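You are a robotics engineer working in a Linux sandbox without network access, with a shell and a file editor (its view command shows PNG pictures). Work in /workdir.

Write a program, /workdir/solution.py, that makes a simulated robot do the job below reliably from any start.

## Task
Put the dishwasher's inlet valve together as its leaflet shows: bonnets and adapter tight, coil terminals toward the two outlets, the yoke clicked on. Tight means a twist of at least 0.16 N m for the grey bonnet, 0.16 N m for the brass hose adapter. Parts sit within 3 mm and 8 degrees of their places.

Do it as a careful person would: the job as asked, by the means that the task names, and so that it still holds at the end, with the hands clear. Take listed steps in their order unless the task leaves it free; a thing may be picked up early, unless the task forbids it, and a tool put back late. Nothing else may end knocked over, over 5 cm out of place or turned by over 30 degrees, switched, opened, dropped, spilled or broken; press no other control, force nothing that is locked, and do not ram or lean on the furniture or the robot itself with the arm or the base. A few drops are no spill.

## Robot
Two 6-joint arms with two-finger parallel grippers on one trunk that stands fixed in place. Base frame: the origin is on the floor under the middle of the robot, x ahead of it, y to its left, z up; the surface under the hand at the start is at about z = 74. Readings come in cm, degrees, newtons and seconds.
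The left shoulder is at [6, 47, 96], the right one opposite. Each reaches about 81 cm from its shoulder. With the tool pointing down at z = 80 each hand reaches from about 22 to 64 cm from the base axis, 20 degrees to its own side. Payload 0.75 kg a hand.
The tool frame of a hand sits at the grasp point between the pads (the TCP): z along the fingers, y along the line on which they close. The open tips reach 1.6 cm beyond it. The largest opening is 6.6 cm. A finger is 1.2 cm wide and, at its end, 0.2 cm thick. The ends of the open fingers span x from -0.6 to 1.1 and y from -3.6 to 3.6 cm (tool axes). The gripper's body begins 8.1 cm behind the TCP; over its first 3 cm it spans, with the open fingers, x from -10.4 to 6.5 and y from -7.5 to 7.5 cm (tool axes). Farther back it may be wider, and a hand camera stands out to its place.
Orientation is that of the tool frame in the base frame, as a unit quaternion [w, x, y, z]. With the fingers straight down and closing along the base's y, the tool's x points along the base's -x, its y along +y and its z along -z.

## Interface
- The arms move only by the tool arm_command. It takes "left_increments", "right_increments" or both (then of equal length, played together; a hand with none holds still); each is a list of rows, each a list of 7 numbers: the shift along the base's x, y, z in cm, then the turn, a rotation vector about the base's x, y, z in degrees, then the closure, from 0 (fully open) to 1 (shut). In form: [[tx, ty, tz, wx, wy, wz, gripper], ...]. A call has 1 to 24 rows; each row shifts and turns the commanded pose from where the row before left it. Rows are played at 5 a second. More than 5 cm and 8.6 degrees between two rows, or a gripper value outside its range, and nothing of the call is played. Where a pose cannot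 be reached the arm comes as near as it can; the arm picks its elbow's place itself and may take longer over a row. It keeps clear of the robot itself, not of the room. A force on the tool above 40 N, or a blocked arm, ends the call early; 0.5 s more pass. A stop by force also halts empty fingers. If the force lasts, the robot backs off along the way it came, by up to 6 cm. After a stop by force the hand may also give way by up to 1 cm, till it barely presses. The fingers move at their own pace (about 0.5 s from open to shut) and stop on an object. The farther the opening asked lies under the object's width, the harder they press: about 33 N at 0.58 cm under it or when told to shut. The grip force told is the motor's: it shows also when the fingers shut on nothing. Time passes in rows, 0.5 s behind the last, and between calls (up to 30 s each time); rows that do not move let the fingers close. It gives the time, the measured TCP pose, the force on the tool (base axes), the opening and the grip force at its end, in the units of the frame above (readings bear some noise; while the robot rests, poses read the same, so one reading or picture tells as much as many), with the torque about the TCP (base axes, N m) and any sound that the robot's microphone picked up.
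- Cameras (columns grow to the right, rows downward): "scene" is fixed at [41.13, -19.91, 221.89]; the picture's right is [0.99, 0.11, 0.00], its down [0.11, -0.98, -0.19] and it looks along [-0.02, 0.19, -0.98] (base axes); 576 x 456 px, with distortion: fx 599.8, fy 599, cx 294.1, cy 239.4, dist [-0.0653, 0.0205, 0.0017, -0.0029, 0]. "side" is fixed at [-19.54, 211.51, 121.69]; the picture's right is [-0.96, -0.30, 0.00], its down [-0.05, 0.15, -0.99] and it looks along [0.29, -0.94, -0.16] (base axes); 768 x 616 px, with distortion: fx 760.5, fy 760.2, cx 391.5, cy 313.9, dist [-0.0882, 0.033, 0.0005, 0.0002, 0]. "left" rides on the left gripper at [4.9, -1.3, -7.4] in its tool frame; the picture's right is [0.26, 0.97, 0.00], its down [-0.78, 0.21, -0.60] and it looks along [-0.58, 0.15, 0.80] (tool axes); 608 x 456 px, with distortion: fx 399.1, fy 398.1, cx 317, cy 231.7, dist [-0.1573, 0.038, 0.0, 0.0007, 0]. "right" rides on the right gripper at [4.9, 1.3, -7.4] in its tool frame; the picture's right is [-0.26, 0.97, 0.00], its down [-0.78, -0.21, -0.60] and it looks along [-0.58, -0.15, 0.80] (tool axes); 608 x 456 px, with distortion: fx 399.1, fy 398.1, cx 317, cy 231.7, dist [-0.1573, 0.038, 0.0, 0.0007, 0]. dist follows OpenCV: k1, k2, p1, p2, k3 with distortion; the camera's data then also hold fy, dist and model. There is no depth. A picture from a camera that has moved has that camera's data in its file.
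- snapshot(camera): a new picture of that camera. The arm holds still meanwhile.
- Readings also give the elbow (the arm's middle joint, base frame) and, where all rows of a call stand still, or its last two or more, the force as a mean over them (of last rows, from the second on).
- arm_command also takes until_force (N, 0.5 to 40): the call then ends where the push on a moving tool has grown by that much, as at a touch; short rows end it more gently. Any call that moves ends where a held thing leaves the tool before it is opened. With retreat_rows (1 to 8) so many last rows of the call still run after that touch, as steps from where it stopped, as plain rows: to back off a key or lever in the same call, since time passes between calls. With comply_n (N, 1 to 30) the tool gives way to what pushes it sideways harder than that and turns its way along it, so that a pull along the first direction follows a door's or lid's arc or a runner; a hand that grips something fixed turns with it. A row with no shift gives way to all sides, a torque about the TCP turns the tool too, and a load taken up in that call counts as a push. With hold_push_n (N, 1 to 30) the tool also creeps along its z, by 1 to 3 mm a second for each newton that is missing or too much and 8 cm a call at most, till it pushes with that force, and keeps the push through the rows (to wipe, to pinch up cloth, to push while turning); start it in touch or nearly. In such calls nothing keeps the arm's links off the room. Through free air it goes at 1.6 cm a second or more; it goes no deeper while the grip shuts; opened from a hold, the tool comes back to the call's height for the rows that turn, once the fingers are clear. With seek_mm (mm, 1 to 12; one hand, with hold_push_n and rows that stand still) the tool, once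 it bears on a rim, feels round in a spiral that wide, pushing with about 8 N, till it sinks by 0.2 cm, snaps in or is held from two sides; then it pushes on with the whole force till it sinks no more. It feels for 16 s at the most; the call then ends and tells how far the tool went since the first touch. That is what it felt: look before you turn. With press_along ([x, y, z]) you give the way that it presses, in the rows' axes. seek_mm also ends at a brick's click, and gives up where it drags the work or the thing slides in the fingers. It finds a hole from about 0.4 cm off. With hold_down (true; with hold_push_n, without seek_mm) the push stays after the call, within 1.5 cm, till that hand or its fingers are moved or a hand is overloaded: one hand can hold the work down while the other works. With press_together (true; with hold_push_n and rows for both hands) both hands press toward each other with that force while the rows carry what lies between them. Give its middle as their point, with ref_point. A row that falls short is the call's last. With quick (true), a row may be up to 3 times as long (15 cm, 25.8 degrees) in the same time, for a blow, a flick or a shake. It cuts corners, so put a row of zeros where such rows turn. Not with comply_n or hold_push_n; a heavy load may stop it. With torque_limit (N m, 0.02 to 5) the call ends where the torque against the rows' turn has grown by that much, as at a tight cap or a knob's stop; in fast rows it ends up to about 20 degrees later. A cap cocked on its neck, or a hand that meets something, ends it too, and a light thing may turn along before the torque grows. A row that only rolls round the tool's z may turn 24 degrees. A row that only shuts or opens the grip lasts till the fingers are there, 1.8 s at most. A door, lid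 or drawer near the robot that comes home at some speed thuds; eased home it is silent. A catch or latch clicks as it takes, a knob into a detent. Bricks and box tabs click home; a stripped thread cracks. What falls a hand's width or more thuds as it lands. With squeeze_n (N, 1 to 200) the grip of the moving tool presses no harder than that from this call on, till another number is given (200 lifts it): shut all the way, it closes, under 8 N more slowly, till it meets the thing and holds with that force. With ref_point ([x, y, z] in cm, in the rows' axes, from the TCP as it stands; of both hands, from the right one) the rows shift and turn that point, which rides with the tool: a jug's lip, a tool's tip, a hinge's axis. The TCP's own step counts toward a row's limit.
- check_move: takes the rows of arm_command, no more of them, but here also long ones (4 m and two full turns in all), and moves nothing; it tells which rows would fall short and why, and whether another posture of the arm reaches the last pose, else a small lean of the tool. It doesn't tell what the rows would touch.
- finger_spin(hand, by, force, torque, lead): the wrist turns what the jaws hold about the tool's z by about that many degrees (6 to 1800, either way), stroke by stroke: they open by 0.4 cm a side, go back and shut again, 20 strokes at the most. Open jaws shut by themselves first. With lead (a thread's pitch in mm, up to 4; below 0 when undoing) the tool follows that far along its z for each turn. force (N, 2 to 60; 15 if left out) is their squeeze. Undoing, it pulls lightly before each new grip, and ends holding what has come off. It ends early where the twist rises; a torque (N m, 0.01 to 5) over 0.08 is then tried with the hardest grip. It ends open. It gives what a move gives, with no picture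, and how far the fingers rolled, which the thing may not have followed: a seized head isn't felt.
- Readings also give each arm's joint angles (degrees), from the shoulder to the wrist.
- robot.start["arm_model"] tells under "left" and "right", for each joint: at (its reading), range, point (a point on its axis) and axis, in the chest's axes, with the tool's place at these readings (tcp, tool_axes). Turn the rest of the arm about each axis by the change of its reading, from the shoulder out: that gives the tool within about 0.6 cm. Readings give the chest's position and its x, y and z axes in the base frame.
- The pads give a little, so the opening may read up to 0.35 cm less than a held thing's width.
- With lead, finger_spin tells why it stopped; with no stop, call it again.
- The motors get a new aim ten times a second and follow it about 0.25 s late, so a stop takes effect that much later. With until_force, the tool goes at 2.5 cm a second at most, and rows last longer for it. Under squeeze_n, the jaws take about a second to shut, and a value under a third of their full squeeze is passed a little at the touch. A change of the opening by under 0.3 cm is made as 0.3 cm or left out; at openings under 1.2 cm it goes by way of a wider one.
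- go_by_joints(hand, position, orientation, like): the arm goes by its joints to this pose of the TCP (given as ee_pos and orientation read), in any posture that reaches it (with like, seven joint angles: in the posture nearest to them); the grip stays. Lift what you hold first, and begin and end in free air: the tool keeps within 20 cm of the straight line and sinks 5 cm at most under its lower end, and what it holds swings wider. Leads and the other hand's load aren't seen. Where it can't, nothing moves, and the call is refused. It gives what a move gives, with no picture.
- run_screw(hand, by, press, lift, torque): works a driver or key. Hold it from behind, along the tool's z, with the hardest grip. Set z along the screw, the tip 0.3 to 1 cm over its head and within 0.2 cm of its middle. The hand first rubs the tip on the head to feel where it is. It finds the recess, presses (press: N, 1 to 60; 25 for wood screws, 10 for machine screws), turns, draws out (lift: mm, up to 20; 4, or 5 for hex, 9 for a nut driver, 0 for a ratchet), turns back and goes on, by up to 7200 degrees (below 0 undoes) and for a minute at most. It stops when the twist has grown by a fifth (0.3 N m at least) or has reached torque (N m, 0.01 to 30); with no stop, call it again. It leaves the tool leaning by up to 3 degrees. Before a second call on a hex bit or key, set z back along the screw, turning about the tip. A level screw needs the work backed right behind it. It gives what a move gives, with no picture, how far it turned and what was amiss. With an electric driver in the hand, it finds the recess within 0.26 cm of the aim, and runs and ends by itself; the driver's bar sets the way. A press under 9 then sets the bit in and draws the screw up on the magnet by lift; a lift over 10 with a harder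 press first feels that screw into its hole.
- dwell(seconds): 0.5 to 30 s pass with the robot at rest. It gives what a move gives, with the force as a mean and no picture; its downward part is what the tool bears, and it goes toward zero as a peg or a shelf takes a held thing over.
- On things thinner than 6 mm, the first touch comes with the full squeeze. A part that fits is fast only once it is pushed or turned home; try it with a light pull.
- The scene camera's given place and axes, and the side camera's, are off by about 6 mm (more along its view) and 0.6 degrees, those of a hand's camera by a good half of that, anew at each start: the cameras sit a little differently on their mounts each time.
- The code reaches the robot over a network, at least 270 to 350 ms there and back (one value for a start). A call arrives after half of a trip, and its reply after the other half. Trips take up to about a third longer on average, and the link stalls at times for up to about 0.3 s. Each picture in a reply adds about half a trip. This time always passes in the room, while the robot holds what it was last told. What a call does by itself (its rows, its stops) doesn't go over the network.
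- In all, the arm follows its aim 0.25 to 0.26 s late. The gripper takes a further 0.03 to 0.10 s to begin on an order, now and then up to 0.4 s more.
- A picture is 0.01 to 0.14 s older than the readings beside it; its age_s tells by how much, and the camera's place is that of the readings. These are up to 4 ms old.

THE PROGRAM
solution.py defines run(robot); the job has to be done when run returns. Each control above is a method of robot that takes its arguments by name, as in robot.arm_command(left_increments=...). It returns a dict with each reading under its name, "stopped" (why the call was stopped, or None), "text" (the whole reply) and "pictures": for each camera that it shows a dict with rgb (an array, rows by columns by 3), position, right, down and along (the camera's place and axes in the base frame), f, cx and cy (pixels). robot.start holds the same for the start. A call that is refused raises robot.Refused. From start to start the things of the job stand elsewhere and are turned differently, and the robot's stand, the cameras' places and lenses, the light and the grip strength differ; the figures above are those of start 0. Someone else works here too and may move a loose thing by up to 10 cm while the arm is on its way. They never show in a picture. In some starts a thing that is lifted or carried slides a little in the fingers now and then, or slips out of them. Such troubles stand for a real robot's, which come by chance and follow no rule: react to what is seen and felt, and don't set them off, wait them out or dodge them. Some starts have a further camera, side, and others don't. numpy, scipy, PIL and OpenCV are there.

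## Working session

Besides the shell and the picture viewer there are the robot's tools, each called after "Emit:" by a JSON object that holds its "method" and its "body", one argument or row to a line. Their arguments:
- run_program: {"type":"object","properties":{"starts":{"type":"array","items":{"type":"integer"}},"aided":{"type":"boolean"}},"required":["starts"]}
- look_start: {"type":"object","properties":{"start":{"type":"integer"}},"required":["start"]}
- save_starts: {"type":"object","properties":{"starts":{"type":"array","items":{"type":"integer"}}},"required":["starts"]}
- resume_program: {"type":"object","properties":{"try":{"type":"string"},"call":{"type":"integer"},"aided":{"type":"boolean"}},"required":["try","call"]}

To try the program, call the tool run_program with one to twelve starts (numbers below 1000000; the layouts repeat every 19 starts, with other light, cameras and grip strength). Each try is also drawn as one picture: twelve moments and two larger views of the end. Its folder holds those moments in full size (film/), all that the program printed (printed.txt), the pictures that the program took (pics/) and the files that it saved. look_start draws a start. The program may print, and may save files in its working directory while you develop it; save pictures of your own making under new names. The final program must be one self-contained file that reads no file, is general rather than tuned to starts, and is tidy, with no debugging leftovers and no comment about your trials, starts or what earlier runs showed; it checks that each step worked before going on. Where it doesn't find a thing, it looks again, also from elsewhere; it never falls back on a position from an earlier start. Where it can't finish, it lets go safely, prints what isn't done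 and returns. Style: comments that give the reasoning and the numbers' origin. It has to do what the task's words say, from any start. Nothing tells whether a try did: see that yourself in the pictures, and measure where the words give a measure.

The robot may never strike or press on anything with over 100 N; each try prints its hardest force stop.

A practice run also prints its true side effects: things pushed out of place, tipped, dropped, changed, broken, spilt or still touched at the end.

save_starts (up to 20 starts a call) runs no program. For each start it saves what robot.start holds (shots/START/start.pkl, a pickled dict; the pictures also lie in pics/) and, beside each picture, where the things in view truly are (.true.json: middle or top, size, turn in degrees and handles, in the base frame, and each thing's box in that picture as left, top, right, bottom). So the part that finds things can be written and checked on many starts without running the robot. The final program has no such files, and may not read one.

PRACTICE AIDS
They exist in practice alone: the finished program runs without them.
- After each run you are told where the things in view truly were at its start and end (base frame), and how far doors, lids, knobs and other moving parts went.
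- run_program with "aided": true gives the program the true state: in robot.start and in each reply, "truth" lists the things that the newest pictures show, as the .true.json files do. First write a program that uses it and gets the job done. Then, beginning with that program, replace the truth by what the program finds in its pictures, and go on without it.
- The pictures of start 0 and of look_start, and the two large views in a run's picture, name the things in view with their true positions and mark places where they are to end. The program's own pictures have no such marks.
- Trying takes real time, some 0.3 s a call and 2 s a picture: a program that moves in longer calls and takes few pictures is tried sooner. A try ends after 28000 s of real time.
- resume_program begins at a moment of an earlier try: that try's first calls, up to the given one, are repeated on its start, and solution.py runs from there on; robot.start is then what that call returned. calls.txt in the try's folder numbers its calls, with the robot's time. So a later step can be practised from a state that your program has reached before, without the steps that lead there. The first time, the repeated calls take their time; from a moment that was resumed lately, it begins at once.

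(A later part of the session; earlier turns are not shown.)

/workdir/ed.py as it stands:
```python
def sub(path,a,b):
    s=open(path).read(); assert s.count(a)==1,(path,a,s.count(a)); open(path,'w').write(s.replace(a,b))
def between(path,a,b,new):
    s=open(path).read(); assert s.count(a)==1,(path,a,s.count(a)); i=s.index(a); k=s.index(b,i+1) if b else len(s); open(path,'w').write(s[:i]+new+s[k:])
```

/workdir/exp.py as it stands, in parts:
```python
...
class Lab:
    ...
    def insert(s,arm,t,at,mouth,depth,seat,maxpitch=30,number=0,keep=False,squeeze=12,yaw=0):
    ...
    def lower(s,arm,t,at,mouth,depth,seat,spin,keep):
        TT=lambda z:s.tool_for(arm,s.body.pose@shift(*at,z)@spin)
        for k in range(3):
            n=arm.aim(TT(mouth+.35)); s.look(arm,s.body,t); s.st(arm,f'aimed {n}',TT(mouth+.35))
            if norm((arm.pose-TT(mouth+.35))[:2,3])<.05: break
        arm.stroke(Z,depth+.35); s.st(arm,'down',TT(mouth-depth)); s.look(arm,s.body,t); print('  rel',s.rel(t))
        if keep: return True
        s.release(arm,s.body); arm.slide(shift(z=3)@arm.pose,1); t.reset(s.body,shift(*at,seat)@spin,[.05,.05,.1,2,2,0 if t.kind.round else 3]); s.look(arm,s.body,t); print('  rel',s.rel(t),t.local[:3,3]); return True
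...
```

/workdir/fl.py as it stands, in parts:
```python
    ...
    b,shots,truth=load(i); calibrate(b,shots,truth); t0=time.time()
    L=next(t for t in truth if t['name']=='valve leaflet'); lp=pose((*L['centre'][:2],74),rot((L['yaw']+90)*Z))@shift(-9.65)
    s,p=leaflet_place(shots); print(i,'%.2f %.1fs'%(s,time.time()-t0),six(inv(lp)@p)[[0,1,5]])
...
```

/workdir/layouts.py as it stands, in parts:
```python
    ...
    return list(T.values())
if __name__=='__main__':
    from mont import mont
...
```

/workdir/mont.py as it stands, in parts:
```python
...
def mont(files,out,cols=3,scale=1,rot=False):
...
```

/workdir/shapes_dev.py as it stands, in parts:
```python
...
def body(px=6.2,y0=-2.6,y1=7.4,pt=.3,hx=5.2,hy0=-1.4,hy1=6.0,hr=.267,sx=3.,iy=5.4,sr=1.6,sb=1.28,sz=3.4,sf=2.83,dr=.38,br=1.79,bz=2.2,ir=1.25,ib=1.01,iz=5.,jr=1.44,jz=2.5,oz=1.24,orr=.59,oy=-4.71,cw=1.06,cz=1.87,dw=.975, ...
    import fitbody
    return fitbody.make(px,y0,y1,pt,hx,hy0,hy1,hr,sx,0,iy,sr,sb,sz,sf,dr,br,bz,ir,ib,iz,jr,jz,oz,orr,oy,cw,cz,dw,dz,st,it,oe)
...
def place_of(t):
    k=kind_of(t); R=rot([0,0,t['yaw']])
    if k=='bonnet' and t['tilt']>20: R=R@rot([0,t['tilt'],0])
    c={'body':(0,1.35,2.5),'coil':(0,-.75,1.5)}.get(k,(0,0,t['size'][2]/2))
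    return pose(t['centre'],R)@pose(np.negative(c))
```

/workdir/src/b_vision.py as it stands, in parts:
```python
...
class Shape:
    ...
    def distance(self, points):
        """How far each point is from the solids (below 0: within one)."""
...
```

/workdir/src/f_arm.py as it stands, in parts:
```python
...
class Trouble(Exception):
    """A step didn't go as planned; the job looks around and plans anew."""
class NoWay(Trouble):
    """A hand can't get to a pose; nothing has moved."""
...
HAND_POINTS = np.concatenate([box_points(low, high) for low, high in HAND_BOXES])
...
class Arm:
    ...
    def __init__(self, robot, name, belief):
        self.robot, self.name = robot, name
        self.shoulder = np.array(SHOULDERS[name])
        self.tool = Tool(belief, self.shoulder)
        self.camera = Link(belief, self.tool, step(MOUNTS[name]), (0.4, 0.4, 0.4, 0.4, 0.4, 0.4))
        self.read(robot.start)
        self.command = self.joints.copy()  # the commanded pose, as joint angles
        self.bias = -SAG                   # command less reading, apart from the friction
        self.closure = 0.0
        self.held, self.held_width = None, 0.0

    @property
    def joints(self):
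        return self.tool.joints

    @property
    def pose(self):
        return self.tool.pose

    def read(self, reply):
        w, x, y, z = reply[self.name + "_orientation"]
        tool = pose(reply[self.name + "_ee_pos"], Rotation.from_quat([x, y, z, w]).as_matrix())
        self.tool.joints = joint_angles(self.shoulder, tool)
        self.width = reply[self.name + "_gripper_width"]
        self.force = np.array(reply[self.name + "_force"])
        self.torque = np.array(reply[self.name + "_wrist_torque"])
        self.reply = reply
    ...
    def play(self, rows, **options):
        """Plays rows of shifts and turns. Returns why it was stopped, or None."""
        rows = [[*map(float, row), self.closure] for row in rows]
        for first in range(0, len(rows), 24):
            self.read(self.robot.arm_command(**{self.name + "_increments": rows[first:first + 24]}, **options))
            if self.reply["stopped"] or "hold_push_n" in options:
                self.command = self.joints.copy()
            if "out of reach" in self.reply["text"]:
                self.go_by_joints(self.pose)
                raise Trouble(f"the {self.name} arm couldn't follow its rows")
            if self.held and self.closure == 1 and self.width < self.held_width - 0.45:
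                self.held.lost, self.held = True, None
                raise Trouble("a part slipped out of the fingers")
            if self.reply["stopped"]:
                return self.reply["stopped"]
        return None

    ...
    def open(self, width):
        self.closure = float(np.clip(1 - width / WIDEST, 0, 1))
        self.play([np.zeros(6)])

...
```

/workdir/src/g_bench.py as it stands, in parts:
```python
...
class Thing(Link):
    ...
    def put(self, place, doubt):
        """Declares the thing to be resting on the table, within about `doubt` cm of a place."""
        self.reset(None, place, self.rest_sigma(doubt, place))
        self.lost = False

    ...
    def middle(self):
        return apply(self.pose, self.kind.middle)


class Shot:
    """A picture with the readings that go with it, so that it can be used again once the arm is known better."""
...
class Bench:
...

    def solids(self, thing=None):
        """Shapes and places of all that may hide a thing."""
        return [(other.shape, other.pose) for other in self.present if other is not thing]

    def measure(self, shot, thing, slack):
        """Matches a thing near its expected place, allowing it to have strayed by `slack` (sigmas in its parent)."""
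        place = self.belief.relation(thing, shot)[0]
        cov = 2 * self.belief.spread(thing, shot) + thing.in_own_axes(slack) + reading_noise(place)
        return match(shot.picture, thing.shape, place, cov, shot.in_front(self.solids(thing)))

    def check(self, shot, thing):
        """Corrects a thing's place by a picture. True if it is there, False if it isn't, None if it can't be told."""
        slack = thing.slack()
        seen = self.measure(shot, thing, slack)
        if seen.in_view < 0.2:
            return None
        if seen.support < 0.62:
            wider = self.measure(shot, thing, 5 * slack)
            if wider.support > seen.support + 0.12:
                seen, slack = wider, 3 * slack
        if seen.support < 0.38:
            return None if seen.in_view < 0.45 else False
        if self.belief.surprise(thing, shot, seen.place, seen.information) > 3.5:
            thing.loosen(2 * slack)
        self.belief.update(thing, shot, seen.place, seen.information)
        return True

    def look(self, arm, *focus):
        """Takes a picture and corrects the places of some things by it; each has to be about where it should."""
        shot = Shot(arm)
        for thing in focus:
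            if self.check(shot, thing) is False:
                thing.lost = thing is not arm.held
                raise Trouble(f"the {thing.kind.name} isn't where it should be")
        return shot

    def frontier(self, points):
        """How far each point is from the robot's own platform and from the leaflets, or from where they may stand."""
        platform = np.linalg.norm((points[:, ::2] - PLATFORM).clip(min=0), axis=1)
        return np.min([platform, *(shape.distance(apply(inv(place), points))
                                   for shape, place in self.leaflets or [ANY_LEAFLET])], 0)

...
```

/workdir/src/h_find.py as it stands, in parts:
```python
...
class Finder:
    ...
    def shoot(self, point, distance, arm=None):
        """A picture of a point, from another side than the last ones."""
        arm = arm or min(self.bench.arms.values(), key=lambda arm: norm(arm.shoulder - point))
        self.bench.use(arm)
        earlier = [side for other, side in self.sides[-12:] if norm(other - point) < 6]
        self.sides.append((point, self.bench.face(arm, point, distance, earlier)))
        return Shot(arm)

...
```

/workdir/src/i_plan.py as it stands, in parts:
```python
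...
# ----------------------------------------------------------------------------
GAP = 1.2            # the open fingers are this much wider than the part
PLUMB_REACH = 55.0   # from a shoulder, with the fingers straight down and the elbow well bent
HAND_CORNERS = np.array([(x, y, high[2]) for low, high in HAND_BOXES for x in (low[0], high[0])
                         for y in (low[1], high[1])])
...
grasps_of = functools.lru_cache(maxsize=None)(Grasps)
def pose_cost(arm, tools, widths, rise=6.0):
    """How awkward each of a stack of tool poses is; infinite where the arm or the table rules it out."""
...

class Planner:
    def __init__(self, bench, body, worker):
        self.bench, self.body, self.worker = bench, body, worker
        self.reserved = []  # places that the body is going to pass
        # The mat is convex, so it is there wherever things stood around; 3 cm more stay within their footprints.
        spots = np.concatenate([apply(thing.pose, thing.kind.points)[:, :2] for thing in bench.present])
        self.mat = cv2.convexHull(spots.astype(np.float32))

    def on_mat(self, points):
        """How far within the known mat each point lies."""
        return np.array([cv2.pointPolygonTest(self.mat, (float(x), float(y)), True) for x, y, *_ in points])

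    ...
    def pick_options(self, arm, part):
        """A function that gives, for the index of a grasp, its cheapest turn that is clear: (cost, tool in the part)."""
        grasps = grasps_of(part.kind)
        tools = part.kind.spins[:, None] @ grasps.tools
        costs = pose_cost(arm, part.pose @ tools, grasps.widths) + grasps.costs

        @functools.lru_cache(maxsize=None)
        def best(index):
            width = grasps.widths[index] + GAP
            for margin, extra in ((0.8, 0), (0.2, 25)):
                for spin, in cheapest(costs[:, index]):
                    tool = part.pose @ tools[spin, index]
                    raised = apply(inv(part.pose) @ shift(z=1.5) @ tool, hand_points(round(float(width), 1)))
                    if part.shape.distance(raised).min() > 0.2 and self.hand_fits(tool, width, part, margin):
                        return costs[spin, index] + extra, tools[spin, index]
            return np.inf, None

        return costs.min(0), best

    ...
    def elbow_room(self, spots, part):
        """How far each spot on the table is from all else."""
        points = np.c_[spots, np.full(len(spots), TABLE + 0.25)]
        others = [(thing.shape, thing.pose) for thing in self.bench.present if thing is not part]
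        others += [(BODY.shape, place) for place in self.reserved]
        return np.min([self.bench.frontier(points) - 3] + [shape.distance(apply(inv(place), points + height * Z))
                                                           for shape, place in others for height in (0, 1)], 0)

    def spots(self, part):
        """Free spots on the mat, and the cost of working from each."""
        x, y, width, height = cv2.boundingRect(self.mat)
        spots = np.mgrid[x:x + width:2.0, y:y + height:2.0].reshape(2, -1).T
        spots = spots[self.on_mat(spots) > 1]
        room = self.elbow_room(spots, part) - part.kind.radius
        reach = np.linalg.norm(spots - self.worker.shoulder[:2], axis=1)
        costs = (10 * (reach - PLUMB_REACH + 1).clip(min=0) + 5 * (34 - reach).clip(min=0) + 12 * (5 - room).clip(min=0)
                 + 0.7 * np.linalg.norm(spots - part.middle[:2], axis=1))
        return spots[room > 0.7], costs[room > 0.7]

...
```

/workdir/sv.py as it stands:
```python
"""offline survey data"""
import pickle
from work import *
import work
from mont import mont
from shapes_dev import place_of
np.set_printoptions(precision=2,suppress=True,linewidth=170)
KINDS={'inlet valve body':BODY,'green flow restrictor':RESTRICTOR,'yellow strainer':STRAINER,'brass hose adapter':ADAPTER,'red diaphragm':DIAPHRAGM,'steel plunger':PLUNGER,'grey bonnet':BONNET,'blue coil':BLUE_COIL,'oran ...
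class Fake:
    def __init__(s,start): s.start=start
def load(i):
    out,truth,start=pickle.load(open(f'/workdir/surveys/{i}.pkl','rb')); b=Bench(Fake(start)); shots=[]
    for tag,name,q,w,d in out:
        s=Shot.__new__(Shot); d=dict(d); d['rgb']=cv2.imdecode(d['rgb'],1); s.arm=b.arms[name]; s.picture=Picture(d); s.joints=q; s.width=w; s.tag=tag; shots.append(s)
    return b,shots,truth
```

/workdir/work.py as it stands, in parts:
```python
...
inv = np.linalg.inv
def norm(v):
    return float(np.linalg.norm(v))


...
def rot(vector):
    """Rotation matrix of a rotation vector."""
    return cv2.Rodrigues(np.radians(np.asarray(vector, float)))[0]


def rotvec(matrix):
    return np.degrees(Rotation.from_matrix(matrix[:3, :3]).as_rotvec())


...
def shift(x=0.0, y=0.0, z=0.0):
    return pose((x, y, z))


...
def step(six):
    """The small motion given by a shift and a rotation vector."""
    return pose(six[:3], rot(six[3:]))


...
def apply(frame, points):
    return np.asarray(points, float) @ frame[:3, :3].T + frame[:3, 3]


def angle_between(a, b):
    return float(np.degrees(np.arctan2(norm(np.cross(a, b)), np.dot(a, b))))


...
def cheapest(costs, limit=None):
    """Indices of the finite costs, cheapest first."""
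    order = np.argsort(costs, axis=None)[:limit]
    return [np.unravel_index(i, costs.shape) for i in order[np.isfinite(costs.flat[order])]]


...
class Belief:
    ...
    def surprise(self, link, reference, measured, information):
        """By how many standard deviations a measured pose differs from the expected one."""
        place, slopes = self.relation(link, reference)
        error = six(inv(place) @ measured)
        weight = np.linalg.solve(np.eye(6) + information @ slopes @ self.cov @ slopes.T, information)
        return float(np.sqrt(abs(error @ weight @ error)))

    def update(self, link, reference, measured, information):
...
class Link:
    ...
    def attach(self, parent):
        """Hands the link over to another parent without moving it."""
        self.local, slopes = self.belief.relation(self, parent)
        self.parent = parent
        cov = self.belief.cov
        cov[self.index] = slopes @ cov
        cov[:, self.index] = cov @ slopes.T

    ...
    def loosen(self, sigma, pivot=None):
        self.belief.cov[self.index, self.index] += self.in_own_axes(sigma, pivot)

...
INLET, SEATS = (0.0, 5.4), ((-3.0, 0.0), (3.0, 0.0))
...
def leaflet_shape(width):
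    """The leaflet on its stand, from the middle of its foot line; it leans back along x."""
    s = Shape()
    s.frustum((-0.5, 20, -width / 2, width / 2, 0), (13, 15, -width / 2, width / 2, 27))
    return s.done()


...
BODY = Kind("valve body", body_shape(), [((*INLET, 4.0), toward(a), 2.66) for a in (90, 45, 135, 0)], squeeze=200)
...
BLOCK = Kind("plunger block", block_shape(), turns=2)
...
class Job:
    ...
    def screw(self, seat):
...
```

```bash
cd /workdir; cp -r src /tmp/src_bak2; cat > /tmp/e1.py <<'E'
import sys; sys.path.insert(0,'/workdir')
from ed import *
# ---- arm
sub('src/f_arm.py','''        self.held, self.held_width = None, 0.0

''','''        self.held, self.held_width = None, 0.0
        self.clicks = 0  # how many were heard during its moves

''')
sub('src/f_arm.py','''            if self.reply["stopped"] or "hold_push_n" in options:
''','''            self.clicks += "click" in self.reply["text"].lower()
            if self.reply["stopped"] or "hold_push_n" in options:
''')
sub('src/f_arm.py','''                self.held.lost, self.held = True, None
                raise Trouble("a part slipped out of the fingers")
''','''                part, self.held = self.held, None
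                part.attach(None)
                part.lost = True
                raise Trouble(f"the {part.kind.name} slipped out of the fingers")
''')
# ---- bench
between('src/g_bench.py','    def check(self, shot, thing):','    def frontier','''    def check(self, shot, thing):
        """Corrects a thing's place by a picture. True if it is there, False if it isn't, None if it can't be told."""
        slack = strayed = thing.slack()
        seen = self.measure(shot, thing, slack)
        if seen.in_view < 0.2:
            return None
        # What is in the hand can't be mistaken for anything else, so it is sought farther afield.
        for factor in (5, 14) if thing is shot.arm.held else (5,):
            if seen.support < 0.62:
                wider = self.measure(shot, thing, factor * slack)
                if wider.support > seen.support + 0.12:
                    seen, strayed = wider, 0.6 * factor * slack
        if seen.support < 0.38:
            return None if seen.in_view < 0.45 else False
        if self.belief.surprise(thing, shot, seen.place, seen.information) > 3.5:
            thing.loosen(2 * strayed)
        self.belief.update(thing, shot, seen.place, seen.information)
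        return True

    def look(self, arm, *focus):
        """Takes a picture and corrects the places of some things by it; each has to be about where it should."""
        shot = Shot(arm)
        for thing in focus:
            if not thing.lost and self.check(shot, thing) is False:
                thing.lost = True
                raise Trouble(f"the {thing.kind.name} isn't where it should be")

''')
sub('src/g_bench.py','''    def solids(self, thing=None):''','''    @property
    def carrier(self):
        return next((arm for arm in self.arms.values() if arm.held), None)

    def nearest_arm(self, point):
        return min(self.arms.values(), key=lambda arm: norm(arm.shoulder - point))

    def solids(self, thing=None):''')
sub('src/h_find.py','''        arm = arm or min(self.bench.arms.values(), key=lambda arm: norm(arm.shoulder - point))
''','''        arm = arm or self.bench.carrier or self.bench.nearest_arm(point)
''')
# ---- planner
sub('src/i_plan.py','''PLUMB_REACH = 55.0   # from a shoulder, with the fingers straight down and the elbow well bent
''','''PLUMB_REACH = (31.0, 55.0)  # from a shoulder, with the fingers straight down and the elbow well bent
FOOTPRINT = np.array([(-6.2, -4.8), (6.2, 7.4)])  # of the body with its outlets
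''')
sub('src/i_plan.py','''GAP = 1.2            # the open''','''GAP = 1.2  # the open''')
between('src/i_plan.py','class Planner:','    def on_mat','''def beside_body(places, points):
    """How far each point is from the body's footprint, for each of a stack of its poses."""
    local = (points[:, :2] - places[..., None, :2, 3]) @ places[..., :2, :2]
    return np.linalg.norm(local - local.clip(*FOOTPRINT), axis=-1)


class Planner:
    def __init__(self, bench):
        self.bench, self.body = bench, bench.body
        self.reserved = np.zeros((0, 4, 4))  # poses that the body is going to pass
        self.setbacks = 0  # since the last step that was done
        self.random = np.random.default_rng(0)
        # The table is convex, so it is there wherever things stood around.
        spots = np.concatenate([apply(thing.pose, thing.kind.points)[:, :2] for thing in bench.present])
        self.mat = cv2.convexHull(spots.astype(np.float32))

    @property
    def worker(self):
        """The arm that does the screwing."""
        return self.bench.nearest_arm(self.body.middle)

    def shuffled(self, costs):
        """What has failed again and again is better tried another way."""
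        return costs + self.random.uniform(0, 15 * max(self.setbacks - 1, 0), costs.shape)

''')
sub('src/i_plan.py','''        costs = pose_cost(arm, part.pose @ tools, grasps.widths) + grasps.costs
''','''        costs = self.shuffled(pose_cost(arm, part.pose @ tools, grasps.widths) + grasps.costs)
''')
sub('src/i_plan.py','''        others += [(BODY.shape, place) for place in self.reserved]
        return np.min([self.bench.frontier(points) - 3] + [shape.distance(apply(inv(place), points + height * Z))
                                                           for shape, place in others for height in (0, 1)], 0)
''','''        return np.min([self.bench.frontier(points) - 3, *beside_body(self.reserved, points) - 2,
                       *(shape.distance(apply(inv(place), points + height * Z))
                         for shape, place in others for height in (0, 1))], 0)
''')
sub('src/i_plan.py','''        costs = (10 * (reach - PLUMB_REACH + 1).clip(min=0) + 5 * (34 - reach).clip(min=0) + 12 * (5 - room).clip(min=0)
                 + 0.7 * np.linalg.norm(spots - part.middle[:2], axis=1))
''','''        costs = (10 * (reach - PLUMB_REACH[1] + 1).clip(min=0) + 5 * (PLUMB_REACH[0] + 3 - reach).clip(min=0)
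                 + 12 * (5 - room).clip(min=0) + 0.7 * np.linalg.norm(spots - part.middle[:2], axis=1))
''')
open('src/i_plan.py','a').write('''
    def screw_room(self, places):
        """For a stack of poses of the body, how far its three threads are within where one hand can screw."""
        axes = (places @ np.transpose([(*at, 0, 1) for at in (INLET, *SEATS)])).swapaxes(1, 2)[..., :3]
        reaches = [np.linalg.norm((axes - arm.shoulder)[..., :2], axis=2) for arm in self.bench.arms.values()]
        room = np.max([np.minimum(reach - PLUMB_REACH[0], PLUMB_REACH[1] - reach).min(1) for reach in reaches], 0)
        # The camera mount swings 11.5 cm wide of the axis, 15.5 cm over the table.
        return np.minimum(room, self.bench.frontier(axes.reshape(-1, 3) + (11.5, 0, 15.5)).reshape(-1, 3).min(1) - 1)

    def body_move(self, handle):
        """The cheapest way to slide the body to where it can be worked on, gripping it by `handle`.

        Returns the arm, the grasp on the handle, its width, the body's poses on the way, and the parts in the way.
        """
        start, pivot = self.body.pose, pose(apply(self.body.pose, (*INLET, 0)))
        moves = np.array([(x, y, 0, 0, 0, yaw) for x in np.arange(-21, 22, 1.5) for y in np.arange(-21, 22, 1.5)
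                          for yaw in range(-90, 91, 15)])
        ends = pivot @ np.array([step(move) for move in moves]) @ inv(pivot) @ start
        room = self.screw_room(ends)
        moves, room = moves[room > 1], room[room > 1]
        paths = pivot @ np.array([[step(share * move) for share in np.linspace(0.15, 1, 6)] for move in moves])
        paths = paths @ inv(pivot) @ start
        costs = np.linalg.norm(moves[:, :2], axis=1) + 0.08 * np.abs(moves[:, 5]) + 6 * (3.5 - room).clip(min=0)
        blocked = {}
        for thing in self.bench.present:
            if thing.parent is None and thing is not self.body:
                gaps = beside_body(paths, apply(thing.pose, thing.kind.points[::5])).min(2)
                blocked[thing] = (gaps.min(1) < 0.5) | (gaps[:, -1] < 1.5)
                # Only the job's own parts may be moved out of the way.
                costs += np.where(blocked[thing], 30 if thing.kind.grips else np.inf, 3 * (3 - gaps[:, -1]).clip(min=0))
        corners = [(x, y, 0) for x in FOOTPRINT[:, 0] for y in FOOTPRINT[:, 1]]
        grasps, holds = grasps_of(handle.kind), []
        for arm in self.bench.arms.values():
            bounds, best = self.pick_options(arm, handle)
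            holds += [(*best(index), arm, grasps.widths[index]) for index, in cheapest(bounds, 25)]
        holds = sorted((hold for hold in holds if hold[1] is not None), key=lambda hold: hold[0])
        for index, in cheapest(self.shuffled(costs)):
            outline = apply(paths[index, -1], corners)
            if self.on_mat(outline).min() < -2 or self.bench.frontier(outline).min() < 2:
                continue
            for _, grasp, arm, width in holds:
                tools = paths[index] @ inv(start) @ handle.pose @ grasp
                if np.isfinite(pose_cost(arm, tools, width)).all() and all(
                        self.bench.frontier(apply(tool, HAND_POINTS)).min() > 1 for tool in tools):
                    return arm, grasp, width, paths[index], [thing for thing in blocked if blocked[thing][index]]
        raise NoWay("there is no place to work on the valve body")
''')
E
python3 /tmp/e1.py && sh build.sh && cat > bm.py <<'E'
from sv import *
import time
from layouts import layout
def truth_bench(i):
    out,truth,start=pickle.load(open(f'/workdir/surveys/{i}.pkl','rb')); b=Bench(Fake(start))
    for t in truth:
        if t['name'] in KINDS:
            th=next(x for x in b.things if x.lost and x.kind is KINDS[t['name']]); th.put(place_of(t),.1)
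        if t['name']=='valve leaflet': lf=t
    return b,truth
if __name__=='__main__':
  ims=[]
  for i in range(19):
    b,truth=truth_bench(i); lf=next(t for t in truth if t['name']=='valve leaflet')
    pl=pose((*lf['centre'][:2],74),rot((lf['yaw']+90)*Z))@shift(-9.7); b.leaflets=[(leaflet_shape(42),pl)]
    P=Planner(b); r=P.screw_room(b.body.pose[None])[0]; t0=time.time()
    k=5; im=np.full((95*k,75*k,3),235,np.uint8); px=lambda p:np.c_[(p[:,0]-5)*k,(50-p[:,1])*k].astype(np.int32)
    for t in b.present: cv2.fillConvexPoly(im,cv2.convexHull(px(apply(t.pose,t.kind.points))),(60,100,150) if t.kind is BLOCK else (120,120,120))
    cv2.polylines(im,[px(P.mat[:,0])],True,(0,160,0)); cv2.polylines(im,[px(apply(pl,[(0,-21,0),(0,21,0)]))],False,(0,0,0),2)
    for s in (47,-47): cv2.circle(im,tuple(px(np.array([[6,s]]))[0].tolist()),55*k,(180,180,180),1)
    if r<0:
        try:
            arm,G,w,path,bl=P.body_move(b.body)
            print(i,'room %.1f'%r,arm.name,'tilt %.0f'%angle_between((b.body.pose@G)[:3,2],-Z),'move',(path[-1]-b.body.pose)[:2,3],'%.0f'%rotvec(path[-1]@inv(b.body.pose))[2],'room %.1f'%P.screw_room(path[-1:])[0],[t.kind.name for t in bl],'%.1fs'%(time.time()-t0))
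            cv2.polylines(im,[px(apply(path[-1],[(-6.2,-4.8,0),(6.2,-4.8,0),(6.2,7.4,0),(-6.2,7.4,0)]))],True,(0,0,255),2)
        except Trouble as e: print(i,e)
    else: print(i,'room %.1f'%r)
    cv2.putText(im,str(i),(5,20),0,.7,(0,0,0),2); ims.append(im)
  mont(ims,'v/a.png',5)
E
python3 bm.py
```

```text
0 room 3.1
1 room -6.0 left tilt 15 move [-13.5   1.5] 0 room 3.9 ['bonnet'] 1.5s
2 room -2.2 left tilt 0 move [-3.  3.] -0 room 2.0 [] 0.8s
3 room -5.0 left tilt 0 move [-7.71  1.61] -15 room 1.9 ['diaphragm'] 1.0s
4 room -7.9 left tilt 15 move [-13.44   0.09] 15 room 3.4 ['orange coil', 'plunger'] 0.6s
5 room 1.1
6 room -14.0 right tilt 45 move [-11.29 -12.41] 90 room 1.1 [] 0.6s
7 room 1.9
8 room -7.3 left tilt 0 move [-16.24  -0.97] -30 room 2.4 [] 0.7s
9 room -4.1 left tilt 0 move [-10.09  -2.57] -30 room 3.4 ['plunger'] 0.8s
10 room 4.3
11 room 0.6
12 room -1.1 left tilt 0 move [-3.   4.5] -0 room 4.2 [] 1.0s
13 room -4.0 left tilt 0 move [-6.11  4.29] -15 room 4.2 [] 1.0s
14 room -0.9 left tilt 0 move [-4.5  1.5] -0 room 3.5 [] 0.8s
15 room -12.6 left tilt 30 move [-17.77  -9.43] -45 room 3.0 [] 0.6s
16 room 7.7
17 room -5.6 right tilt 0 move [-3.71 -4.35] -45 room 1.1 [] 1.2s
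18 room 0.6
```

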